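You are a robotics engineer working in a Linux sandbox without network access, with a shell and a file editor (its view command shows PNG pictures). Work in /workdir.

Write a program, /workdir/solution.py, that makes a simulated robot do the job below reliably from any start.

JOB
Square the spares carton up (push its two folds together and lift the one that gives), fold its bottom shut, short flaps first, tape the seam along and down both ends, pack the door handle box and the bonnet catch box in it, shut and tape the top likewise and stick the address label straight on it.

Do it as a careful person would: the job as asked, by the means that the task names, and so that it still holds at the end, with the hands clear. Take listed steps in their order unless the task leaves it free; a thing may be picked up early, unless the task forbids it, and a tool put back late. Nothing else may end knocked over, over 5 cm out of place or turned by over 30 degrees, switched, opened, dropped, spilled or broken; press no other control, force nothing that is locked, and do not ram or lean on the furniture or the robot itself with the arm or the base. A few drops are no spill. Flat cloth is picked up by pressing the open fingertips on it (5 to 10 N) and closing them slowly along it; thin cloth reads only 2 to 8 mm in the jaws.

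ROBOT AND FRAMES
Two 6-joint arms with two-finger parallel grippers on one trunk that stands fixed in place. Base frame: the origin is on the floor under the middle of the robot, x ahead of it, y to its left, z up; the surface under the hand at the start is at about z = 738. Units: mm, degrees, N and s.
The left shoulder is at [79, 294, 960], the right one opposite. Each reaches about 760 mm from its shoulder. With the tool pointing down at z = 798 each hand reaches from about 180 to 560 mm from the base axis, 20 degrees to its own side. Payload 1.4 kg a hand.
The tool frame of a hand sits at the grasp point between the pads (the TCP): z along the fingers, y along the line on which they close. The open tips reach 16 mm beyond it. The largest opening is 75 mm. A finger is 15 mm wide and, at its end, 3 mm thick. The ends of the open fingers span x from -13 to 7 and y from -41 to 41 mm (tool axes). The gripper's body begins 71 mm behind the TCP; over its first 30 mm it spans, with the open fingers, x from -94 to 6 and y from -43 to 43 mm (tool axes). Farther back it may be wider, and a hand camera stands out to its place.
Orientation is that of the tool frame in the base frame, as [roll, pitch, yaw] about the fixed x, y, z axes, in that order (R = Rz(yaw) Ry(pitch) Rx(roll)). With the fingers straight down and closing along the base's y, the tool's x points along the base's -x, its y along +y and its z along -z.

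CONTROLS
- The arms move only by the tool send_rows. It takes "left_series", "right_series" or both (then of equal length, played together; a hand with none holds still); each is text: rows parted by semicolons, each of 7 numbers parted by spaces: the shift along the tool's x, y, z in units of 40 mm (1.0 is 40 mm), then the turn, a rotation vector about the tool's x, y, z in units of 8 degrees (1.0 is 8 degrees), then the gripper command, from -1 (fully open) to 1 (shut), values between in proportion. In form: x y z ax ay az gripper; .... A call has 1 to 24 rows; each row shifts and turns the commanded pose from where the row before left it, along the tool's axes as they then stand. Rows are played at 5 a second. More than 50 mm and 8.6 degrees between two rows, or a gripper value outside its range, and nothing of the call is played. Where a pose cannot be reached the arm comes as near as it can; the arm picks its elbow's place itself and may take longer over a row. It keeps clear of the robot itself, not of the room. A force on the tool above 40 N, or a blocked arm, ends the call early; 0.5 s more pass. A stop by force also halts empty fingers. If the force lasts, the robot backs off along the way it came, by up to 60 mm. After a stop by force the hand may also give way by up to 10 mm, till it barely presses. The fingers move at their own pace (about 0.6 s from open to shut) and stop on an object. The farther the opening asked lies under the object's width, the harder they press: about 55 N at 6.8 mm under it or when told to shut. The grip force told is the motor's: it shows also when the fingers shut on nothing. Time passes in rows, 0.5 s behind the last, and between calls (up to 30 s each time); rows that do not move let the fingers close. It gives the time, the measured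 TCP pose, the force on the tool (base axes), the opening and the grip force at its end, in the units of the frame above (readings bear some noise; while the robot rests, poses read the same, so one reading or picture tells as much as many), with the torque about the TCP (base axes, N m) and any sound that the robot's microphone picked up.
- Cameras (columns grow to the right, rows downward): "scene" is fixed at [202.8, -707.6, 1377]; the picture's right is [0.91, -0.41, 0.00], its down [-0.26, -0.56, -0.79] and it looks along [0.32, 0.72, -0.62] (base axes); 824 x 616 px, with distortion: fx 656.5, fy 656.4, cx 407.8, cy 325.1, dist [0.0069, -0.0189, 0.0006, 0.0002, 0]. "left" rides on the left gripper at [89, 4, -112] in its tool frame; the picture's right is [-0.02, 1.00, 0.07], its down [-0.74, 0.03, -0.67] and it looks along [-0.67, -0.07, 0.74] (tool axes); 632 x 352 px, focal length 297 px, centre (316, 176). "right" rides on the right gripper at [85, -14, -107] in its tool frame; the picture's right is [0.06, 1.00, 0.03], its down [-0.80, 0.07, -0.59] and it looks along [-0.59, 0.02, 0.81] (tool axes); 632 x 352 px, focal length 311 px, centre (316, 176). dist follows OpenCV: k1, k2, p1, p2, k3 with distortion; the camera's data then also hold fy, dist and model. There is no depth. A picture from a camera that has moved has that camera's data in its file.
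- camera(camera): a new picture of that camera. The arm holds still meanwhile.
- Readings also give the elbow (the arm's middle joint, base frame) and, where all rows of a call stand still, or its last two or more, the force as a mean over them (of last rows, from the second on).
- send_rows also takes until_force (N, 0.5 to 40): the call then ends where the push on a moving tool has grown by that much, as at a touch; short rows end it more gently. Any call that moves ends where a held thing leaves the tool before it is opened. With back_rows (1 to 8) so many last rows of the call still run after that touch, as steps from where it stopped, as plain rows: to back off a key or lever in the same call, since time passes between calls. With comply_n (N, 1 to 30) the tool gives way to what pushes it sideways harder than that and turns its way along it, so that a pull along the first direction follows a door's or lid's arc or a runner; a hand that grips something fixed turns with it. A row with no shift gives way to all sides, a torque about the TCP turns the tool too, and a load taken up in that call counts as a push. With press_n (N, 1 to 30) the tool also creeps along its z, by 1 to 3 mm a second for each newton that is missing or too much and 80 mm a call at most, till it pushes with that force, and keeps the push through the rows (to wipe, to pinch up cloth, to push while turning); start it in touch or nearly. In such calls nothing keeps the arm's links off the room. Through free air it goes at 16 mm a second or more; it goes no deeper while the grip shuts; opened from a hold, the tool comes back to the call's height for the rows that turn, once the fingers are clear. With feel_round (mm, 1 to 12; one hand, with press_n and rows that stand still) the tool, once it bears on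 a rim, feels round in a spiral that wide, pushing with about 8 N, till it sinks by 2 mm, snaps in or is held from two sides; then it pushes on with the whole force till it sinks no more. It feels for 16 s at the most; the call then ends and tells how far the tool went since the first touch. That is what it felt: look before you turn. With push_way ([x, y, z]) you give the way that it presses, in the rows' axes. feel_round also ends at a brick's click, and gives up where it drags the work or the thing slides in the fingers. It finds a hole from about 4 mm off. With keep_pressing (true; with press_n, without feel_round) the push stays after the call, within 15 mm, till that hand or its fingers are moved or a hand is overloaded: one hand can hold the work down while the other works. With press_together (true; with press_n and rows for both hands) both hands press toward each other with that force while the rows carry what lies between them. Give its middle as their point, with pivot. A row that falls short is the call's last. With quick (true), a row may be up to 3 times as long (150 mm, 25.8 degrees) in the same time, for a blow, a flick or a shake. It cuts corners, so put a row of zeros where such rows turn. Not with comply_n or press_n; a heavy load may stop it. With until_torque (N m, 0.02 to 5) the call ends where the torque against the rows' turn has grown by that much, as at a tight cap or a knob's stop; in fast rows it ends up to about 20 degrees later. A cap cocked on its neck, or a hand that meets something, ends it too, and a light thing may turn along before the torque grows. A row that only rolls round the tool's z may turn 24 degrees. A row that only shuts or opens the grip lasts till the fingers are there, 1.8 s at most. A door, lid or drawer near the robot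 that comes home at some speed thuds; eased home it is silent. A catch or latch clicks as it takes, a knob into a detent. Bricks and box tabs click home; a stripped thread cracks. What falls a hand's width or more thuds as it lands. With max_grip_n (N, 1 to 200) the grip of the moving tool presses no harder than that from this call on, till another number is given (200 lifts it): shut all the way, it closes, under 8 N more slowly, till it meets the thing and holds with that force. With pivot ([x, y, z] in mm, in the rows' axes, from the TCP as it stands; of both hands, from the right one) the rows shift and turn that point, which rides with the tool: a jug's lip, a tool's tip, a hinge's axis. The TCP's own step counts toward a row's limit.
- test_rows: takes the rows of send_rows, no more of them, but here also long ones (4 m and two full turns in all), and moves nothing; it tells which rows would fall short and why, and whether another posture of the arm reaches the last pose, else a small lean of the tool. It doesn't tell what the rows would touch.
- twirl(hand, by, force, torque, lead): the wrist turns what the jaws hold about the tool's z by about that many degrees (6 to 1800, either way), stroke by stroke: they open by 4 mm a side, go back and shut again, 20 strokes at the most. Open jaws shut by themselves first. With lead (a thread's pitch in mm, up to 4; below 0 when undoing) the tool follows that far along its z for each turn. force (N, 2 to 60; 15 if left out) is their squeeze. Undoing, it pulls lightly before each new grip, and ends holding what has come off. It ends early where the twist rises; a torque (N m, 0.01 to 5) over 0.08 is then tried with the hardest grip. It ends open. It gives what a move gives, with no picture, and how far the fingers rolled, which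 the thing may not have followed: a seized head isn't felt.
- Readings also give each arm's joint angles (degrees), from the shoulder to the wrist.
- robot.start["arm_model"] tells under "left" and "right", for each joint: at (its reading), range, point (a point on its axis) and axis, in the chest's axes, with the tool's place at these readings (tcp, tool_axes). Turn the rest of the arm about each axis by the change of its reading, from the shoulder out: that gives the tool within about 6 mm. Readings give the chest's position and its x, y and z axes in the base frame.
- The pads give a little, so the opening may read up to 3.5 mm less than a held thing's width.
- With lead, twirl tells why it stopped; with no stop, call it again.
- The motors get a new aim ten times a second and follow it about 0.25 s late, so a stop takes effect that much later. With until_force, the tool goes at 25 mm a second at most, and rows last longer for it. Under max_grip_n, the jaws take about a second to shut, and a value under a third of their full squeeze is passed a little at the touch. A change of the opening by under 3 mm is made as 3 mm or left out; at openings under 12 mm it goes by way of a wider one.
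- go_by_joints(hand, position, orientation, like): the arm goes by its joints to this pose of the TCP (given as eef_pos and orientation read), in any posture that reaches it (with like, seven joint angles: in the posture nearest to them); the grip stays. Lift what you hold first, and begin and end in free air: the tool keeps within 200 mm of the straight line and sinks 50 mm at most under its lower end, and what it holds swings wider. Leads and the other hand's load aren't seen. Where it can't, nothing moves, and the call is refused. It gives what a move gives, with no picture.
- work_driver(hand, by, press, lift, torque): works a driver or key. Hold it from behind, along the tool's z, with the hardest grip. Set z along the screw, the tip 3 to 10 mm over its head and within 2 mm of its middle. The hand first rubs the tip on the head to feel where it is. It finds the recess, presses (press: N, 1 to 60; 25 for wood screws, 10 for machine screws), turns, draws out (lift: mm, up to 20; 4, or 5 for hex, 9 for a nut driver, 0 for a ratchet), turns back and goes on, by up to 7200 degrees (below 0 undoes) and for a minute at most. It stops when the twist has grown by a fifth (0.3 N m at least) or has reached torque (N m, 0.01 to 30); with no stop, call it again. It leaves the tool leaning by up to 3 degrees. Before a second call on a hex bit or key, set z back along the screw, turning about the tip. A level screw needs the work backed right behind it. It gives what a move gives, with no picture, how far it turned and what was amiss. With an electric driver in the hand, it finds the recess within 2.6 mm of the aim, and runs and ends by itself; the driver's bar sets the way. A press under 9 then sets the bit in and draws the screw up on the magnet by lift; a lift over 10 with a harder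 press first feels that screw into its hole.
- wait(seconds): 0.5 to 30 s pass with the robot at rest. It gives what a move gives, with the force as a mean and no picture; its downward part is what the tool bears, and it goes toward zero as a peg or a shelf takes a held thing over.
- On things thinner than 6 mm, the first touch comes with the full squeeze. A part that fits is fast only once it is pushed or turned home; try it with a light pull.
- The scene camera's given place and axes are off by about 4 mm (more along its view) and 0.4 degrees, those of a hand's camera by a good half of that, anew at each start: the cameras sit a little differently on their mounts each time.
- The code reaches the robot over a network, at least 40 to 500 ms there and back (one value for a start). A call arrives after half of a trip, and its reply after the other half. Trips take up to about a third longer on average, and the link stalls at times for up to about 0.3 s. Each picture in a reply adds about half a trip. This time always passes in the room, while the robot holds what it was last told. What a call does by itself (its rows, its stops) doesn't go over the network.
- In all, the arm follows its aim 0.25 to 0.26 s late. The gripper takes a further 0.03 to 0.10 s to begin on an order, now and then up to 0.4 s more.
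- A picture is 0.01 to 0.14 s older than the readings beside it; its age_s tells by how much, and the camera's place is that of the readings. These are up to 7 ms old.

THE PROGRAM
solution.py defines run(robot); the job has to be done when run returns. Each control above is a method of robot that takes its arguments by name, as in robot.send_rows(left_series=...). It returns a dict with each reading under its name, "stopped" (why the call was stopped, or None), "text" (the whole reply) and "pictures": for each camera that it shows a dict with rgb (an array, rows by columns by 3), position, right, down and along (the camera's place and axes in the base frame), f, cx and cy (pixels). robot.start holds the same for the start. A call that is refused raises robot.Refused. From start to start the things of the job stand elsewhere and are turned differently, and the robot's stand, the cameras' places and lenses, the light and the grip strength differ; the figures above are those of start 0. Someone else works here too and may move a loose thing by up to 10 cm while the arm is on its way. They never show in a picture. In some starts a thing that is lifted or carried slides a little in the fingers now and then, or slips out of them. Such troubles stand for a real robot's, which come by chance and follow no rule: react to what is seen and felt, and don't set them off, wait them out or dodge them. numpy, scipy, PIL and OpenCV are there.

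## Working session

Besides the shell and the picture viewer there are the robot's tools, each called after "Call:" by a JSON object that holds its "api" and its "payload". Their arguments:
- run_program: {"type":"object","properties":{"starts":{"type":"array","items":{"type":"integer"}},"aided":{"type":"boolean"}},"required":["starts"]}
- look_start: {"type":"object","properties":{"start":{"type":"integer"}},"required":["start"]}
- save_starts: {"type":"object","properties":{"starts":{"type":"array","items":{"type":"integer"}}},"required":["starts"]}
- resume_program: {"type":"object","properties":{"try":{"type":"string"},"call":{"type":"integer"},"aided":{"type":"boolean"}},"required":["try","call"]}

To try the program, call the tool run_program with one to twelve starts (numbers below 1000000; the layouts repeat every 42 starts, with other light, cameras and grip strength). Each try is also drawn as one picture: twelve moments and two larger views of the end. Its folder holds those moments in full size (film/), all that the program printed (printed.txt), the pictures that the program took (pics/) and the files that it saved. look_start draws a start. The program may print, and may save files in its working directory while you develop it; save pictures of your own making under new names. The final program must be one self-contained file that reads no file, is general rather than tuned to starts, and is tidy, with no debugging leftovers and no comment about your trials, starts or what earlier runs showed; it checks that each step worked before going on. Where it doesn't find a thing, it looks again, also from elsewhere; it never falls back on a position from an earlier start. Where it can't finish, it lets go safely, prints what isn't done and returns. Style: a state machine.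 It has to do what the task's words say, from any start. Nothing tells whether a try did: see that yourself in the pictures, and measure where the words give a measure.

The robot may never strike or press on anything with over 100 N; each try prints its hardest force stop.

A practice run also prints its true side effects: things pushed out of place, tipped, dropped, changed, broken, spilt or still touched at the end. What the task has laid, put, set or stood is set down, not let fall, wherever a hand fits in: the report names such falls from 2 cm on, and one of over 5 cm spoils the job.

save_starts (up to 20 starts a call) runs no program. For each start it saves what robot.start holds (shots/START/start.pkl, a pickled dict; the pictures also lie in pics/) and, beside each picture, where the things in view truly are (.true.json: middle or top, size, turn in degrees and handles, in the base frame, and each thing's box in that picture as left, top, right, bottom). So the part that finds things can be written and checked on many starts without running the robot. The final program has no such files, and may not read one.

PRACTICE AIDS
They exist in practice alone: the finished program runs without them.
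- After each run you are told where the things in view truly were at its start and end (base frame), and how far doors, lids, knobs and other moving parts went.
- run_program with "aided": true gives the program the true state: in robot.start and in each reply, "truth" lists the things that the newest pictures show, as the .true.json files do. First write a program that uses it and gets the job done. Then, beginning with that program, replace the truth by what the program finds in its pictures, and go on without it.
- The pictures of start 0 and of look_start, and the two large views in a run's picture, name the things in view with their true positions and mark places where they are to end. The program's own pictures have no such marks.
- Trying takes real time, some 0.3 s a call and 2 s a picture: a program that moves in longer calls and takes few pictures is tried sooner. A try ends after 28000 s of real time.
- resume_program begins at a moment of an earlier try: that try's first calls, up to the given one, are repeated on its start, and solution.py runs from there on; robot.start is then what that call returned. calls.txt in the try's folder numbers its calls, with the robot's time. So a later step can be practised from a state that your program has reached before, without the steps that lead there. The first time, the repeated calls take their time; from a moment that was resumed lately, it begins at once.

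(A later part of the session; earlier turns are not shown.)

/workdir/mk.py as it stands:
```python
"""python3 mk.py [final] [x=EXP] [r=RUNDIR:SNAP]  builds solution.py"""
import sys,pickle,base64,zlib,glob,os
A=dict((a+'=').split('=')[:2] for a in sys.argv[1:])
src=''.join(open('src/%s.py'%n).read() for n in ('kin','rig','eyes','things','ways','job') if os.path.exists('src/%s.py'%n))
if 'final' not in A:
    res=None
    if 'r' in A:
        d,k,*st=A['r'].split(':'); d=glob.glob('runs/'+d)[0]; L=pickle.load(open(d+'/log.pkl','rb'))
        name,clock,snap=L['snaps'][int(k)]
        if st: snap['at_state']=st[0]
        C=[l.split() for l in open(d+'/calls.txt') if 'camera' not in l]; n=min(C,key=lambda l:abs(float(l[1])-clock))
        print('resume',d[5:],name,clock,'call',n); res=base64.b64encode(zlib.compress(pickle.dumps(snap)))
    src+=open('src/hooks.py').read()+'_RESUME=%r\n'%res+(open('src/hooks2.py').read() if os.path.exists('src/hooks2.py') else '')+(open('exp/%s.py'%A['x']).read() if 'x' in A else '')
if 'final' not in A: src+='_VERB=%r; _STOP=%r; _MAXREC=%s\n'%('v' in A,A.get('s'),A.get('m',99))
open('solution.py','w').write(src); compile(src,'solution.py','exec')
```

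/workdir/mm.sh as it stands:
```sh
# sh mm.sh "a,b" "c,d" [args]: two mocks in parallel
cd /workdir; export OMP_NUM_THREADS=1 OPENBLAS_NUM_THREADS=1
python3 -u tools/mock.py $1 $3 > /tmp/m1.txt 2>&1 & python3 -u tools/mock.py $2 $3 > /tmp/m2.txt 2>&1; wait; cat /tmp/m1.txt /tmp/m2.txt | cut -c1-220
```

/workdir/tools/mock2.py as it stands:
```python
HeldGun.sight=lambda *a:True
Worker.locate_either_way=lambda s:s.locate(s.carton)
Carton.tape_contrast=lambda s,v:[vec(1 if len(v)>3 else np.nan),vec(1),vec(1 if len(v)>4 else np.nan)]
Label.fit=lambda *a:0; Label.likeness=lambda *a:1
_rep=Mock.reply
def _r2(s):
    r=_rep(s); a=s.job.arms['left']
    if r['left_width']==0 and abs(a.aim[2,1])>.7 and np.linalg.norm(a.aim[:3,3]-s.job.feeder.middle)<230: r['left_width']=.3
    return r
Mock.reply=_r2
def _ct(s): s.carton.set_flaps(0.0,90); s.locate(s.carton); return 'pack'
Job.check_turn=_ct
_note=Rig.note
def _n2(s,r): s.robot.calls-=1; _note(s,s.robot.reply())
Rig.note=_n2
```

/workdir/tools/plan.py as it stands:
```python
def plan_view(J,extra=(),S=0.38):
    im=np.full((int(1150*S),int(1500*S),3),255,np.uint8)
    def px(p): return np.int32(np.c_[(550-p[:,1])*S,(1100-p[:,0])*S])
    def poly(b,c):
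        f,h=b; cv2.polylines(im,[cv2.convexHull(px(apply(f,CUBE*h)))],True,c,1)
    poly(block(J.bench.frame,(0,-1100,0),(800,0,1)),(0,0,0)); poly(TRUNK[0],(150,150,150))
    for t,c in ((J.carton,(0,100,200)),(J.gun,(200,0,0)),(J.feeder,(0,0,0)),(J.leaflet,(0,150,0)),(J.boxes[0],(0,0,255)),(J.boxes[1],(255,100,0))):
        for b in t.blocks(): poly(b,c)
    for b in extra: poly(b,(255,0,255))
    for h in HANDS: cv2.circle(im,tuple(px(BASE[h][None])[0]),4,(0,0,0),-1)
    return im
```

```bash
cd /workdir && cat src/job.py | sed -n 540,1060p
```

```text
        steps.append(("left", partial(standing_way, tube, self.stands["short"]), STANDING))
        return room_for(patch((-205, -60), (205, 60)), frame, self.bench.beyond()) > 10 and all(
            self.best_room(*step, room, 20) > margin for step in steps)

    def path_to_square(self, movable, margin):
        """The poses by which the flat carton comes to where it can be squared, if there are any."""
        start, fixed = self.carton.frame, self.blocks(self.carton, *movable)
        if self.squares_at(start, max(margin - 9, 0), movable):
            return [start]
        goals = self.bench.places(range(380, 500, 20), range(-330, -50, 30), range(-110, -79, 10))
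        for goal, bow in itertools.product(sorted(goals, key=partial(effort, start)), (0, 40, 80)):
            aside = -bow * self.bench.frame[:3, 0]
            path = [shifted(blend(start, goal, t), aside * min(1, 5 * t, 5 - 5 * t))
                    for t in np.linspace(0, 1, 16)]
            gaps = room_for(patch((-182, -127), (182, 127)), np.array(path), fixed)
            if gaps.min() >= min(10, gaps[0] - 3) and self.squares_at(goal, margin, movable):
                return path
        return None

    def lay_out(self):
        """Clears the work place and draws the flat carton to where both hands reach."""
        carton, boxes = self.carton, self.movable
        self.stands = self.stands or {work: self.stand_for(work, [*boxes, self.gun]) for work in STANDS}
        for margin, movable in itertools.product((18, 10, 4), (boxes, [*boxes, self.gun])):
            if path := self.path_to_square(movable, margin):
                zones = [block(frame, (-182, -127, 0), (182, 127, 100)) for frame in path]
                with suppress(NoRoom):
                    if self.gun in movable:
                        places = self.gun_places(TAKING_UP, zones + [block(path[-1], (0, -100, 0), (305, 100, 100))])
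                        self.carry(self.gun, ["right"], GUN_GRIPS, places, self.locate(self.gun, ["right"]))
                    break
        else:
            raise Trouble("there is no room to square the carton")
        zones += [block(path[-1], (-240, -30, 0), (240, 30, 100))]
        zones += [block(frame, *GROUND[work]) for work, frame in self.stands.items()]
        for box in sorted(boxes, key=lambda box: box.x):
            try:
                if room_for(box.outline(), box.frame, zones) < 0:
                    self.park(box, zones, "left")
            except NoRoom:
                boxes.remove(box)
                self.stands = {}
                return "lay_out"
        self.locate(carton)
        if effort(path[0], carton.frame) > 20:
            return "lay_out"
        if len(path) == 1:
            return "square"
        path = [frame for frame in path if apart(frame, path[0])[1] < 55]
        spread = rot(Z, -heading(path[len(path) // 2][:3, 0])) @ Y * 95
        self.drag(carton, {hand: [apply(frame, 13 * Z - OUTWARD[hand] * spread) for frame in path]
                           for hand in HANDS}, 4)
        carton.put(path[-1])
        self.locate(carton)
        return "lay_out"

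    def square(self):
        """Pushes the folds together, lifts the one that gives and folds it well past square."""
        carton = self.carton
        ways = self.plan_both(
            partial(squaring_way, carton), SQUARING, lambda hand, side, tilt, twist:
            abs(tilt - (48 if hand == "left" else 39)) + abs(twist + 15 * OUTWARD[hand]) / 5)
        self.begin(ways, right=10)
        self.along(ways, 1, 2, 6)
        self.along(ways, 2, 5, 3)
        self.along(ways, 5, 10)
        tips = [apply(arm.place, TIP) for arm in self.arms.values()]
        if carton.skew < 20 and not 312 < math.dist(*tips) < 348:
            self.rig.follow(8, 5, **{hand: [way[5][0], way[0]] for hand, way in ways.items()})
            raise Trouble("the fold did not give")
        self.along(ways, 10, OVERFOLDED)
        self.rig.wait(10)
        self.along(ways, OVERFOLDED, None, 10)
        carton.open_to(85.0)
        self.locate(carton)
        if carton.skew < 72:
            raise Trouble("the carton did not stay square")
        self.done.add("square the carton")
        return "stand_up"

    def stand_up(self):
        """Stands the lying carton up, with the end that faces the robot uppermost."""
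        carton, rig, goal = self.carton, self.rig, self.stand_for("short")
        ways = {"left": self.plan("left", partial(standing_way, carton, goal), STANDING, [carton],
                                  cost=lambda side, lean, turn: (abs(lean + 35) + turn) / 3, opening=40)}
        self.begin(ways, left=60)
        self.along(ways, 1, 2, 12)
        self.arms["left"].opening = 20
        self.along(ways, 2, 3)
        rig.jaws(left=0)
        if not 1 < self.arms["left"].width < 9:
            raise Trouble("the flap is not in the jaws")
        self.along(ways, 3, -2, 12)
        carton.lying = False
        carton.put(goal)
        rig.jaws(left=60)
        self.along(ways, -2, None, 12)
        self.locate_either_way()
        if carton.lying:
            raise Trouble("the carton does not stand")
        return "pack" if carton.lower else "fold_short"

    def fold_short(self):
        """Holds the tube square by its short flaps, and folds them in so far that they stay down."""
        carton, rig = self.carton, self.rig
        self.slide(self.stand_for("short"))
        carton.skew = 90.0
        rests = {hand: getattr(carton, hand) for hand in HANDS}
        gripping = [hand for hand in HANDS if rests[hand] <= UPRIGHT]
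        first, second = sorted(HANDS, key=lambda hand: max(rests[hand], UPRIGHT))
        ways = self.plan_both(partial(folding_way, carton), FOLDING,
                              lambda hand, side, tilt, lean: tilt + abs(lean) / 3)
        self.begin(ways, **{hand: 60 if hand in gripping else FOLDING_OPENING for hand in HANDS})
        self.along(ways, 1, 3)
        for hand in reversed(gripping):
            rig.jaws(**{hand: 0})
        for hand, end, between in ((first, 10, ways[first][13:]), (second, 8, ways[first][18:13:-1])):
            rig.jaws(**{hand: FOLDING_OPENING})
            rig.bend(hand, ways[hand][3:end], -carton.hinge(hand)[:3, 1])
            rig.follow(12, **{first: between})
        self.along(ways, 7, 12)
        rig.wait(14)
        self.along(ways, 12, 16, 10)
        carton.left = carton.right = 85.0
        self.locate(carton)
        if min(carton.left, carton.right) < 66:
            raise Trouble("the short flaps do not stay down")
        return "fold_long"

    def fold_long(self):
        """Folds the long flaps in over the short ones."""
        carton, rig = self.carton, self.rig
        self.slide(self.stand_for("long"))
        if max(carton.back, carton.front) < 28 and min(carton.left, carton.right) < 58:
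            return "fold_short"
        if carton.back < 28:
            hinge = carton.hinge("back")
            ways = {"left": self.plan("left", partial(tucking_way, hinge), TUCKING, [carton]),
                    "right": self.plan("right", partial(pinning_way, hinge), PINNING, [carton])}
            self.begin(ways, left=40, right=75)
            self.along(ways, 1, 2, 12)
            rig.jaws(left=0)
            rig.go(8, right=ways["right"][2])
            rig.follow(8, 4, left=ways["left"][2:5])
            rig.wait(10)
            rig.go(left=ways["left"][5])
            rig.jaws(left=40)
            rig.go(12, left=ways["left"][6], right=ways["right"][0])
            carton.back = 35.0
            self.locate(carton)
        self.crease()
        self.locate(carton)
        if min(carton.back, carton.front) < 42:
            raise Trouble("the long flaps do not stay down")
        self.done.add(f"fold the {self.end}")
        return "take_gun"

    def take_gun(self):
        """Places the carton for taping and takes the gun up, which may have to be turned first."""
        gun = self.gun
        self.slide(self.stand_for("tape"))
        if min(self.carton.back, self.carton.front) < 33:
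            return "fold_long"
        views = self.locate(gun, ["right"])
        if self.room_at_gun(gun.frame[None], TAKING_UP).max() > 4:
            self.pick("right", gun, TAPING_GRIP, views)
            return "tape"
        self.move_gun(self.gun_places(TAKING_UP), views)
        return "take_gun"

    def fetch_gun(self):
        """Lays the gun, which has fallen, on its plate again and clear of the work."""
        gun = self.gun
        if gun.lie % 180:
            track = apply(gun.frame, [(26, 7 + y * sin(gun.lie), 88) for y in (-52, 60)])
            self.drag(gun, {nearer_hand(gun): track}, 0)
        elif gun.lie:
            self.flip_gun(self.locate(gun, ["right"]))
        else:
            self.move_gun(self.gun_places(TAKING_UP), self.locate(gun, ["right"]))
            if not gun.fallen:
                return "recover"
        gun.fallen = True
        self.locate_fallen(gun)
        return "fetch_gun"

    def sight_roller(self):
        """Looks how the gun now sits in the jaws."""
        arm = self.arms["right"]
        held, arm.held = HeldGun(arm.place, arm.grip), ()
        firm = held.sight(*self.eyes.look("left"))
        arm.take(self.gun, held.grip)
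        if not firm:
            raise Trouble("the tape gun has shifted in the jaws")

    def tape(self):
        """Holds the flaps shut and tapes up the far end, along the seam and down the near end."""
        carton, rig, gun_hand = self.carton, self.rig, self.arms["right"]

        def stations(path):
            return taping_way(carton.top, gun_hand.grip, path)

        self.locate(carton, ["left"])
        shut = {"left": self.plan("left", partial(shutting_way, carton.top), SHUTTING, [carton], opening=70)}
        self.begin(shut, left=70)
        rig.go(12, right=shifted(gun_hand.aim, 40 * Z))
        self.travel("right", stations(TAPE_APPROACH)[0])
        rig.settle("right")
        self.sight_roller()
        press = {"left": self.plan("left", partial(steadying_way, carton.top), PRESSING, [carton], ample=30,
                                   cost=lambda bearing, tilt, roll: tilt / 3,
                                   other=self.gun_sweep(carton.top, gun_hand.grip))}
        self.along(shut, 1, 5)
        if self.arms["left"].lag[2] < -20:
            raise Trouble("the flaps do not shut")
        ajar, carton.back, carton.front = carton.back, 90.0, 90.0
        rig.track("right", stations(TAPE_APPROACH[1:]))
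        rig.sounds = ""
        rig.track("right", stations(TAPE_START))
        carton.put(carton.frame @ pose(np.clip(5.5 - gun_hand.lag @ carton.frame[:3, 0], -9, 9) * X))
        rig.track("right", stations(TAPE_UP))
        for hop in (18, 22, 26):
            rig.track("right", stations([(106, hop, 84, 0.2), (99, 12.5, 85, 2)]))
            if gun_hand.lag @ carton.frame[:3, 0] > -4:
                break
        rig.track("right", stations(TAPE_ON))
        if "rip" not in rig.sounds:
            carton.back = carton.front = ajar
            raise Trouble("the tape did not take")
        gun_hand.take(self.gun, pose((gun_hand.lag[2] - 2) * X) @ gun_hand.grip)
        self.along(shut, 5, None, 12)
        self.rest("left")
        rig.track("right", stations(TAPE_ALONG))
        self.begin(press)
        self.along(press, 1, None)
        rig.track("right", stations(TAPE_DOWN + TAPE_CUT))
        rig.follow(10, 4, right=stations(TAPE_LEAVE))
        rig.follow(12, left=press["left"][::-1])
        with suppress(NoRoom):
            self.rest("left")
        self.put_down("right", self.gun.frame)
        return "check_tape"

    def check_tape(self):
        """Looks at the seam and at both ends; where tape is missing, it is taped again."""
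        carton = self.carton
        views = self.locate(carton)
        if carton.back + carton.front < 144:
            return "take_gun"
        for aside, (hand, end) in itertools.product((-100, -40, -160), OUTWARD.items()):
            if not np.all(carton.tape_contrast(views)[1 + end] > 0.07):
                target, place = apply(carton.top, [(109 * end, 0, -40), (295 * end, aside, 115)])
                with suppress(NoRoom):
                    views += self.eyes.look_at(hand, target, place, self.room())
        bare = max(np.count_nonzero(contrast < 0.07) for contrast in carton.tape_contrast(views))
        if bare < 2:
            self.done.add(f"tape the {self.end}")
        elif self.visits["check_tape", len(self.packed)] < 4:
            raise Trouble("the tape does not cover the seam")
        return "make_way" if self.packed else "turn"

    def turn(self):
        """Turns the carton over on to its taped bottom."""
        carton = self.carton
        self.slide(self.stand_for("turn"))
        aside = min(10 + 11 * self.visits["turn", 0], 54)
        ways = self.plan_both(partial(turning_way, carton, aside), CLAMPING, clamping_cost)
        self.begin(ways)
        self.along(ways, 1, 8)
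        self.rig.wait(2)
        self.along(ways, 8, None)
        carton.put(carton.frame @ pose(30 * Y))
        return "check_turn"

    def feels_shut(self):
        """Whether a fingertip finds the upper end of the standing carton shut."""
        make = partial(dragging_way, "left", [apply(self.carton.frame, 183 * Z)], 6)
        ways = {"left": self.plan("left", make, DRAGGING, [self.carton],
                                  cost=lambda pitch, roll: abs(pitch - 10) + abs(roll))}
        self.begin(ways)
        self.rig.settle("left")
        self.along(ways, 1, 3)
        sunk = self.arms["left"].lag[2]
        self.along(ways, 3, None)
        return sunk < 13

    def check_turn(self):
        """Looks and feels which way up the carton has come down."""
        carton = self.carton
        carton.set_flaps(upper=0.0, lower=90)
        self.locate_either_way()
        if carton.lying:
            return "stand_up"
        if not self.feels_shut():
            return "pack"
        carton.set_flaps(upper=90.0, lower=0)
        self.locate(carton)
        return "turn"

    def free_stands(self, xs, ys, yaws):
        """Those of some places to which the carton can be slid, the nearest first."""
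        carton, frames = self.carton, self.bench.places(xs, ys, yaws)
        frames = frames[(room_for(patch((-120, -90), (120, 90)), frames, self.blocks(carton)) > 0)
                        & (room_for(patch((-85, -55), (85, 55)), frames, self.bench.beyond()) > 0)]
        return [frame for frame in sorted(frames, key=partial(effort, carton.frame))
                if self.room_to_slide(frame) > 7]

    @contextmanager
    def carton_at(self, frame):
        """For planning, takes the carton to stand elsewhere."""
        true_frame = self.carton.frame
        self.carton.put(frame)
        yield
        self.carton.put(true_frame)

    def room_to_pack(self, frame, hand):
        """The room that a hand has to take the next box and pack it, with the carton in a frame."""
        box = self.waiting[0]
        with self.carton_at(frame):
            room = self.grip_room(hand, box, box.frame, box_grips(box)).max()
            if room < 2:
                return room
            return min(room, self.best_room(hand, partial(packing_way, self.carton, box, not self.packed), PACKING,
                                            self.room(self.carton), box.girth) - 5)

    def arrange(self):
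        """Slides the carton to where a hand can pack the next box, or else moves the box too."""
        carton = self.carton
        frames = self.free_stands(range(350, 441, 30), range(-230, 11, 40), (-50, -75)) + [carton.frame]
        choice = first_good(list(itertools.product(frames, HANDS)), lambda choice: self.room_to_pack(*choice), 10)
        if self.room_to_pack(*choice) > 5 and effort(carton.frame, choice[0]) > 20:
            self.slide(choice[0])
            return "pack"
        self.slide(min(frames, key=lambda frame: max(frame[1, 3], -215)))
        try:
            self.park(self.waiting[0], [block(carton.frame, (-160, -90, 0), (160, 90, 100))], "right")
        except NoRoom:
            self.waiting.reverse()
        return "pack"

    def pack(self):
        """Puts the next box into the carton."""
        carton, rig, box = self.carton, self.rig, self.waiting[0]
        views, grips = self.locate(box, [nearer_hand(box)]), box_grips(box)
        if carton.contains(box):
            return "check_pack"
        hand = max(HANDS, key=partial(self.room_to_pack, carton.frame))
        if self.room_to_pack(carton.frame, hand) < 2:
            return "arrange"
        way = self.plan(hand, partial(packing_way, carton, box, not self.packed), PACKING, [carton], opening=box.girth,
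                        cost=lambda end, pitch, lean: (pitch + abs(lean)) / 3)
        self.pick(hand, box, first_good(grips, lambda grip: self.grip_room(hand, box, box.frame, grip[None])[0], 7), views)
        self.travel(hand, way[0])
        rig.settle(hand)
        rig.follow(10, 5, **{hand: way[1:-1] + [(way[-1], -3.5 * Z)]})
        if self.arms[hand].lag[2] < -22:
            raise Trouble(f"the {box.name} does not go down into the carton")
        box.put(way[-1] @ inv(self.arms[hand].grip))
        box.fallen = False
        self.arms[hand].take(None)
        self.arms[hand].push = -2 * Z
        rig.jaws(**{hand: self.arms[hand].width + 10})
        rig.follow(12, 5, **{hand: way[::-1]})
        return "check_pack"

    def check_pack(self):
        """Looks whether the box lies in the carton."""
        carton, box = self.carton, self.waiting[0]
        if not any(self.find_in([view], box) and carton.contains(box) for view in self.locate(carton)[:-1]):
            box.fallen = True
            raise Trouble(f"the {box.name} is not seen in the carton")
        if box.fallen and not self.packed and apply(inv(carton.frame) @ box.frame, box.outline())[:, 1].min() < 12:
            return "sweep"
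        self.packed.append(self.waiting.pop(0))
        self.done.add(f"pack the {box.name}")
        return "pack" if self.waiting else "fold_short"

    def sweep(self):
        """Pushes the first box, which has fallen into the carton, aside to make room for the second."""
        carton, box = self.carton, self.waiting[0]
        make, box.fallen = partial(sweeping_way, carton, box), False
        hand = max(HANDS, key=lambda hand: self.best_room(hand, make, PACKING, self.room(carton)))
        ways = {hand: self.plan(hand, make, PACKING, [carton], cost=lambda end, pitch, lean: (pitch + abs(lean)) / 3)}
        self.begin(ways)
        self.rig.settle(hand)
        self.along(ways, 1, None, 10)
        return "check_pack"

    def label_way(self, side, pitch, slant):
        return (peeling_way(self.feeder, label_grip(side, pitch, slant))
                + labelling_way(self.carton.top, side, slant))

    def label_room(self):
        return self.room(self.feeder) + Thing.blocks(self.feeder)

    def make_way(self):
        """Slides the carton to where it lets the left hand come at the label nearly level."""
        def merit(frame):
            with self.carton_at(frame):
                return self.best_room("left", self.label_way, (EITHER, (14, 22), PEELING[2]),
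                                      self.label_room())

        self.locate(self.feeder, ["left"])
        frames = self.free_stands((380, 410, 440), range(-230, -100, 40), (-75, -58, -41))
        self.slide(first_good([self.carton.frame, *frames], merit, 7))
        return "peel"

    def peel(self):
        """Peels the label off the feeder."""
        rig, arm = self.rig, self.arms["left"]
        self.rest("right")
        self.locate(self.feeder, ["left"])
        rig.jaws(left=0)
        empty = arm.width
        self.label_hold = rig.choose("left", self.label_way, PEELING, self.label_room(), ample=7,
                                     cost=lambda side, pitch, slant: pitch + abs(slant) / 3)
        way = self.label_way(*self.label_hold)
        self.begin({"left": way}, left=32)
        rig.go(8, left=way[1])
        rig.settle("left")
        rig.follow(4, left=way[2:4])
        rig.jaws(left=0)
        rig.follow(6, left=way[4:8])
        if arm.width < empty + 0.1:
            raise Trouble("the label is not in the jaws")
        arm.held, self.feeder.loaded = [(0, 0, 16, 5), (0, 0, 60, 45), (0, 0, 100, 45)], False
        return "label"

    def label(self):
        """Lays the label along the seam and presses it on."""
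        carton, rig, arm = self.carton, self.rig, self.arms["left"]
        way = self.label_way(*self.label_hold)
        self.travel("left", way[8])
        arm.held = arm.held[:1]
        rig.settle("left")
        rig.follow(5, left=way[9:11])
        for along in (40, 0, -45):
            dab = {"right": self.plan("right", partial(pressing_way, carton.top, (along, 35), 8),
                                      PRESSING, [carton], other=arm.balls(), ample=20)}
            self.begin(dab)
            self.along(dab, 1, None)
            if along > 0:
                rig.jaws(left=10)
                arm.take(None)
                rig.go(5, left=way[11])
                self.rest("left")
            rig.follow(12, right=dab["right"][::-1])
        return "check_label"

    def check_label(self):
        """Looks whether the label lies straight on its flap."""
        label = Label()
        self.rest("right")
        views = self.locate(self.carton)
        label.put(self.carton.top @ pose(36 * Y))
        aim = label.frame
        label.fit(views)
        if label.likeness(views) < 0.4 or apart(aim, label.frame)[0] > 35:
            raise Trouble("the label is not on the carton")
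        if apart(aim, label.frame)[1] < 10:
            self.done.add("stick the label on straight")
        return "clear"

    def clear(self):
        """Puts the gun back as it was found and takes the hands away."""
        views = self.locate(self.gun, ["right"])
        if effort(self.gun_place, self.gun.frame) > 40:
            places = [blend(self.gun_place, self.gun.frame, part) for part in (0, 0.1, 0.2)]
            self.carry(self.gun, ["right"], GUN_GRIPS, places, views)
            return "clear"
        self.done.add("put the tape gun back")
        for hand in HANDS:
            self.rest(hand)
        return None

    def recover(self):
        """Gets clear after a trouble, and finds from the carton's state where to go on."""
        self.back_off()
        if self.gun_place is None:
            return self.failed
        for thing in self.things():
            if thing.fallen:
                self.locate_fallen(thing)
        if self.gun.fallen:
            self.locate_either_way()
            return "fetch_gun"
        if self.failed in ("turn", "check_turn"):
            return "check_turn"
        self.locate_either_way()
        if self.carton.lying:
            return "lay_out" if self.carton.skew < 20 else "square" if self.carton.skew < 72 else "stand_up"
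        if self.failed == "stand_up" and self.carton.lower:
            return "pack"
        return "label" if self.arms["left"].busy else GO_BACK.get(self.failed, self.failed)

    def give_up(self):
        for move in (self.back_off, *[partial(self.rest, hand) for hand in HANDS]):
            with suppress(Exception):
                move()

    def run(self):
        state = "come_home"
        while state:
            self.visits[state, len(self.packed)] += 1
            if self.visits[state, len(self.packed)] > (20 if state in MENDING else 7):
                state = "give_up"
            try:
                state = self.step(state)
            except Exception as trouble:
                print(f"{state}: {trouble}")
                self.failed = self.failed if state in MENDING else state
                state = "recover"
        undone = [step for step in STEPS if step not in self.done]
        print("Not done: " + "; ".join(undone) if undone else "The carton is packed, taped and labelled.")

    def step(self, state):
        return getattr(self, state)()


def run(robot):
    Job(robot).run()
```

```bash
cd /workdir && python3 mk.py m=10 && timeout 560 sh mm.sh 24,26 0,5 | tail -40
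```

```text
24 FAIL lay_out 1 AttributeError("'str' object has no attribute 'pixels'") lay_out:569 carry:251 pick:201 fit:126
26 FAIL lay_out 1 AttributeError("'str' object has no attribute 'pixels'") lay_out:578 park:293 carry:251 pick:201
0 FAIL take_gun 6 AttributeError("'str' object has no attribute 'pixels'") take_gun:707 move_gun:381 carry:251 pick:201
5 FAIL take_gun 7 AttributeError("'str' object has no attribute 'pixels'") take_gun:707 move_gun:381 carry:251 pick:201
```

```bash
cd /workdir && cat src/hooks.py src/hooks2.py
```

```text
# ======== dev hooks
import pickle, builtins, base64, zlib, time as _time, traceback as _tb
np.set_printoptions(precision=1, suppress=True, linewidth=170)
_LOG=open('out.txt','w'); _CALLS=[]; _VIEWS=[]; _SNAPS=[]
def print(*a): builtins.print(*a,file=_LOG,flush=True)
def _freeze(o):
    if isinstance(o,_Rec): return {'__c':'robot'}
    if isinstance(o,dict): return {k:_freeze(v) for k,v in o.items()}
    if type(o) in (list,tuple): return type(o)(_freeze(v) for v in o)
    if type(o).__name__ in globals() and hasattr(o,'__dict__') and not callable(o):
        return {'__c':type(o).__name__,'__id':id(o),**{k:_freeze(v) for k,v in vars(o).items() if not (isinstance(o,View) and k not in('camera','lens','given','place','joints','widths','held','number'))}}
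    return o
def _thaw(o,robot,seen):
    if isinstance(o,dict) and '__c' in o:
        if o['__c']=='robot': return robot
        if o['__id'] not in seen:
            seen[o['__id']]=x=object.__new__(globals()[o['__c']]); vars(x).update({k:_thaw(v,robot,seen) for k,v in o.items() if k[:2]!='__'})
        return seen[o['__id']]
    if isinstance(o,dict): return {k:_thaw(v,robot,seen) for k,v in o.items()}
    if type(o) in (list,tuple): return type(o)(_thaw(v,robot,seen) for v in o)
    return o
class _Rec:
    def __init__(s,robot): s.robot=robot; s.start=s.last=robot.start; s.Refused=robot.Refused; s.pics=0; s.truth={}
    def __getattr__(s,name):
        def call(**kw):
            r=getattr(s.robot,name)(**kw); s.pics+=name=='camera'
            if 'clock' in r: s.last=r
            s.truth.update({t['name']:dict(t,clock=s.last['clock']) for t in r.get('truth') or []})
            _CALLS.append((name,kw,{k:v for k,v in r.items() if k!='pictures'}))
            if name=='send_rows':
                for l in r['text'].split('\n'):
                    if l and not l.startswith(('left_','right_','chest','clock','left j','right j','stops so','hardest','stopped')): print('  !',r['clock'],l[:170])
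            return r
        return call
_vinit=View.__init__
def _vi(self,camera,picture,arms):
    _vinit(self,camera,picture,arms); self.number=_R.pics; _VIEWS.append(_freeze(self))
View.__init__=_vi
def run(robot):
    global _R,_J
    _R=_Rec(robot); _J=None
    try:
        if _RESUME:
            _J=_thaw(pickle.loads(zlib.decompress(base64.b64decode(_RESUME))),_R,{})
            _J.visits=Counter()
        else: _J=Job(_R)
        _main(_J)
    except Exception as e: print('CRASH',repr(e)[:200],' '.join('%s:%d'%(f.name,f.lineno) for f in _tb.extract_tb(e.__traceback__)[3:]))
    finally: print('peak MB',__import__('resource').getrusage(0).ru_maxrss//1024); pickle.dump(dict(calls=_CALLS,views=_VIEWS,snaps=_SNAPS,end=_freeze(_J)),open('log.pkl','wb'))
def _main(job): job.run()
_T0=_time.process_time()
def _truth_of(t):
    """true frame of a thing (moved into the calibrated frame once the gauge is known)"""
    T=_R.truth; n={'tape gun':'blue tape gun','address label':'label feeder','carton':'spares carton'}.get(t.name,t.name); G=getattr(_J,'gauge',np.eye(4)); extra=''
    if t.name=='carton':
        T={k.replace('spares carton ',''):v for k,v in T.items() if v['clock']>=_R.last['clock']-12}
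        wall=[n for n in ('left wall','right wall','back wall') if n in T][0]
        w=-unit(T[wall]['axis']); th=T[wall]['now'] if wall!='back wall' else 180-T[wall]['now']
        u=sum(sg*unit(T[n]['axis']) for n,sg in (('back bottom flap',1),('back top flap',-1),('front bottom flap',-1),('front top flap',1)) if n in T)
        R=axes(np.cross(u,w),u); d=R@vec(cos(th),0,sin(th))*75; a=R[:,0]*105
        c=np.mean([vec(*T[n]['pivot'])-o for n,o in (('left wall',-a+d),('right wall',a-d),('back wall',a+d)) if n in T],0); up=w[2]>.5
        fl=[T.get(s+(' top' if up else ' bottom')+' flap',{}).get('now',np.nan) for s in (('right','front','left','back') if up else SIDES)]
        extra='skew %.0f/%.0f rblf '%(t.skew,180-th if up else th)+' '.join('%.0f/%.0f'%(getattr(t,s),a) for s,a in zip(SIDES,fl))+(' TILT %.0f'%np.degrees(np.arccos(w[2])) if .1<abs(w[2])<.997 else '')
        return G@pose(c,rot(Z,heading(u))),t.middle,extra
    return G@level(*T[n]['centre'][:2],T[n]['foot_top_z'][0],T[n]['yaw']),t.frame[:3,3],'tilt %s'%T[n]['tilt'] if T[n]['tilt'] else ''
def _cmp(t,tag=''):
    try: F,p,x=_truth_of(t); e='err %s %.1f %s'%((p-F[:3,3]).round().astype(int),wrap(t.yaw-heading(F[:3,0]),180),x)
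    except Exception as ex: e='skew %.0f rblf %s'%(t.skew,[int(getattr(t,s)) for s in SIDES]) if t.name=='carton' else ''
    print('  see',t.name[:6],'#%d'%_R.pics,'(%.0f %.0f %.0f)'%(t.x,t.y,t.yaw),e,tag,*['lie',t.lie]*bool(t.lie))
def _wrap(cls,name,after):
    f=getattr(cls,name)
    def g(self,*a,**k): r=f(self,*a,**k); after(self,r,*a,**k); return r
    setattr(cls,name,g)
_wrap(Thing,'follow',lambda t,r,views,*a:_cmp(t,'%.2f'%t.likeness(t.clearest(views,2))+('' if r else ' NOT FOUND')))
def _gauge(j,r):
    if _R.truth:
        TH=[j.carton,j.feeder,*j.boxes]+[j.gun]*('blue tape gun' in _R.truth)
        A=np.array([t.frame[:3,3] for t in TH]); A[0]=j.carton.middle
        _R.truth={k:dict(v,clock=1e9) for k,v in _R.truth.items()}; B=np.array([_truth_of(t)[0][:3,3] for t in TH]); up=np.array([[0,0,150]])
        R=Rotation.align_vectors(np.r_[A-A.mean(0),up],np.r_[B-B.mean(0),up])[0].as_matrix(); j.gauge=pose(A.mean(0)-R@B.mean(0),R); print('  gauge',A.mean(0)-B.mean(0),to_rotvec(R),'worst',np.abs(apply(j.gauge,B)-A).max(0))
        _R.truth={k:dict(v,clock=0) for k,v in _R.truth.items()}
    print('  bench',j.bench.frame[:3,3],round(heading(j.bench.frame[:3,0])),*['%s (%.0f %.0f %.0f)'%(t.name[:4],t.x,t.y,t.yaw) for t in j.things()])
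def _gauge2(j,r):
    try: _gauge(j,r)
    except Exception as e: print('  no gauge',repr(e))
_wrap(Job,'survey',_gauge2)
_VERB=False
def _fol(rig,r,*a,**ways):
    if _VERB:
        C=_J.carton.top if _J.at_state in('tape','label','fold_short','fold_long') else _J.carton.frame; print('    t%.0f'%_R.last['clock'],*[x for h in ways for x in (h[0],apply(inv(C)@rig.arms[h].place,rig.arms[h].point).round().astype(int),'lag',(rig.arms[h].lag@C[:3,:3]).round().astype(int),'w%.0f'%rig.arms[h].width)],' '.join('%s%.0f'%(''.join(w[0] for w in n.split()[2:4]),t['now']) for n,t in sorted(_R.truth.items()) if abs(t.get('now',0))>2 and abs(t['now']-90)>3.5 and t['clock']==_R.last['clock'] and 'k wall' not in n and 'ht wall' not in n and not (_J.carton.lower and 'bottom' in n)))
_wrap(Rig,'follow',_fol)
_wrap(Rig,'choose',lambda s,r,h,*a,**k:_VERB and print('    choose',h,r if np.ndim(r[0])==0 else ''))
_step=Job.step; _STOP=None
def _st(self,state):
    global _FIRST
    if _RESUME and state=='come_home': state=self.at_state
    self.at_state=state
    if self.leaflet: self.rig.wait(0.5)
    _SNAPS.append((state,_R.last['clock'],pickle.loads(pickle.dumps(_freeze(self))))); print('%d %s t%.0f cpu%.0f'%(len(_SNAPS)-1,state,_R.last['clock'],_time.process_time()-_T0))
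    if (state==_STOP and len(_SNAPS)>1) or not hasattr(self,state) or sum(s[0]=='recover' for s in _SNAPS)>_MAXREC: return None
    try: return _step(self,state)
    except Trouble: raise
    except Exception as e: print('CRASH',repr(e)[:200],' '.join('%s:%d'%(f.name,f.lineno) for f in _tb.extract_tb(e.__traceback__)[1:])); raise
Job.step=_st
_wrap(HeldGun,'sight',lambda h,r,b:print('  sight #%d slid %.0f swung %.1f support %.0f'%(_R.pics,h.slid,h.swung,h.support([b])[0])))
_TC=[None]
def _tc(c,r,v): _TC[0]=r
_wrap(Carton,'tape_contrast',_tc)
_ct=Job.check_tape
def _ct2(self):
    try: return _ct(self)
    finally: _TC[0] and print('  tape #%d'%_R.pics,(100*_TC[0][0]).round(),'top min %.0f nan %d'%(100*np.nanmin(_TC[0][1]),np.isnan(_TC[0][1]).sum()),(100*_TC[0][2]).round())
Job.check_tape=_ct2
def _lf(l,r,views): F=inv(_J.carton.top)@l.frame; print('  label #%d at'%_R.pics,F[:2,3].round(),'yaw %.1f like %.2f'%(heading(F[:3,0]),l.likeness(views)))
_wrap(Label,'fit',_lf)
_fs=Job.feels_shut
def _fs2(self):
    al=self.along
    def al2(w,a,b,*k):
        al(w,a,b,*k)
        if b==3: print('  felt',self.arms['left'].lag.round())
    self.along=al2
    try: return _fs(self)
    finally: del self.along
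Job.feels_shut=_fs2
```

```bash
cd /workdir && cat tools/mock.py
```

```text
"""python3 tools/mock.py STARTS [v] [s=STOP] : plans the whole job with perfect perception and an ideal robot"""
import sys,traceback
exec(open('/workdir/tools/layouts.py').read())
for _n in ('ways','job'): exec(compile(open('/workdir/src/%s.py'%_n).read(),'/workdir/src/%s.py'%_n,'exec'))
class Mock:
    Refused=KeyError
    def __init__(s,k): s.start=pickle.load(open(f'/workdir/shots/{k}/start.pkl','rb')); s.t=0; s.calls=0; s.pics=0
    def reply(s):
        r=dict(stopped=None,text='',heard='rip snap'); s.calls+=1
        for h,a in s.job.arms.items():
            q=a.joints; T=shifted(link_frames(h,q-droop(h,q,a.load(q,a.push)))[-1],0.5*a.push); r[h+'_eef_pos']=T[:3,3]; r[h+'_orientation']=Rotation.from_matrix(T[:3,:3]).as_euler('xyz',degrees=True)
            w=a.opening; j=s.job; r[h+'_force']=np.zeros(3)
            for t in (j.gun,*j.boxes):
                if j.leaflet and (a.thing is t or (t in j.things() and gaps_to_blocks((a.aim[:3,3],0),t.blocks())<0)): w=max(w,t.girth-1)
            if w==0 and j.leaflet and gaps_to_blocks((a.aim[:3,3],0),j.carton.blocks())<25: w=3
            r[h+'_width']=w; r[h+'_joint angles']=[0]*7
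        return r
    def send_rows(s,**k): s.t+=0.7+0.2*max(v.count(';')+1 for n,v in k.items() if 'series' in n); return s.reply()
    def wait(s,seconds): s.t+=seconds+.2; return s.reply()
def _look(self,*c): self.rig.wait(.5); self.rig.robot.pics+=len(c); return list(c)
Eyes.look=_look; Worker.find_in=lambda *a,**k:True
if os.path.exists('/workdir/tools/mock2.py'): exec(open('/workdir/tools/mock2.py').read())
def make(k):
    m=Mock(k%42); j=m.job=Job(m); j.come_home(); f='/workdir/v/survey%d.pkl'%(k%42)
    if os.path.exists(f):
        S=pickle.load(open(f,'rb')); j.leaflet=object.__new__(Leaflet); j.bench=object.__new__(Bench)
        for t,v in zip((j.carton,j.gun,j.feeder,j.leaflet,j.bench,*j.boxes),(S['carton'],S['gun'],S['feeder'],S['leaflet'],S['bench'],*S['boxes'])): vars(t).update({a:b for a,b in v.items() if a[:2]!='__'})
    else:
        A=layout(k%42); j.bench=A['bench']; j.carton=A['carton']; j.boxes=[A['door'],A['bonnet']]; j.feeder=A.get('feeder') or Feeder(); j.gun=A.get('gun') or Gun(); j.leaflet=A.get('leaflet') or object.__new__(Leaflet)
        for n,t,p in (('feeder',j.feeder,(360,-150,0,-100)),('gun',j.gun,(260,-910,0,-10)),('leaflet',j.leaflet,(560,-500,0,-92))):
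            if n not in A: t.put(j.bench.frame@level(*p))
    if k>=42:
        R=np.random.default_rng(k); G=pose((400,-100,0))@level(*R.uniform(-12,12,2),R.uniform(-8,8),R.uniform(-2,2))@pose((-400,100,0))
        for t in j.things(): t.put(G@t.frame)
        j.bench.frame=G@j.bench.frame; j.bench.plane=j.bench.plane+Z*G[2,3]
    j.gun_place=j.gun.frame; j.waiting=list(j.boxes); j.movable=list(j.boxes)
    return m,j
def keep_surveys():
    for d in sorted(glob.glob('/workdir/runs/*/log.pkl')):
        if int(d.split('/')[-2][:3])<49: continue
        f='/workdir/v/survey%d.pkl'%(int(d.split('start')[1].split('/')[0].split('_')[0])%42)
        if not os.path.exists(f):
            S=pickle.load(open(d,'rb'))['snaps']
            if len(S)>3 and S[0][0]=='come_home' and S[3][0]=='lay_out' and S[2][0]=='note_gun': pickle.dump(S[3][2],open(f,'wb'))
if __name__=='__main__' and len(sys.argv)>1:
    keep_surveys(); A=dict((a+'=').split('=')[:2] for a in sys.argv[2:])
    if 'v' in A:
        _c=Rig.choose
        def ch(self,h,mk,o,b,cost=None,**k):
            r=_c(self,h,mk,o,b,*([cost] if cost else []),**k); print('   choose',h,r if np.ndim(r[0])==0 else '',self.rate(h,np.array([poses_of(mk(*r))]),b,**k)); return r
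        Rig.choose=ch
    for k in eval('['+sys.argv[1]+']'):
        m,j=make(k); state='lay_out'; t0=time.time(); seq=[]
        try:
            while state and hasattr(j,state) and state!=A.get('s') and len(seq)<40:
                if 'v' in A: print(state,round(m.t))
                seq.append(state); state=j.step(state)
            print(k,'ok',state,'t%.0f calls %d pics %d cpu %.0f'%(m.t,m.calls,m.pics,time.time()-t0),'lay_outs',seq.count('lay_out'))
        except Exception as e:
            exec(open('/workdir/tools/plan.py').read()); cv2.imwrite('/tmp/fail%d.png'%k,cv2.putText(plan_view(j,S=.3),str(k),(5,20),0,.7,(0,0,0))); m.job=None; j.rig.robot=None; pickle.dump(j,open('/tmp/fail%d.pkl'%k,'wb'))
            print(k,'FAIL',state,len(seq),repr(e)[:70],' '.join('%s:%d'%(f.name,f.lineno) for f in traceback.extract_tb(e.__traceback__)[2:6]))
```

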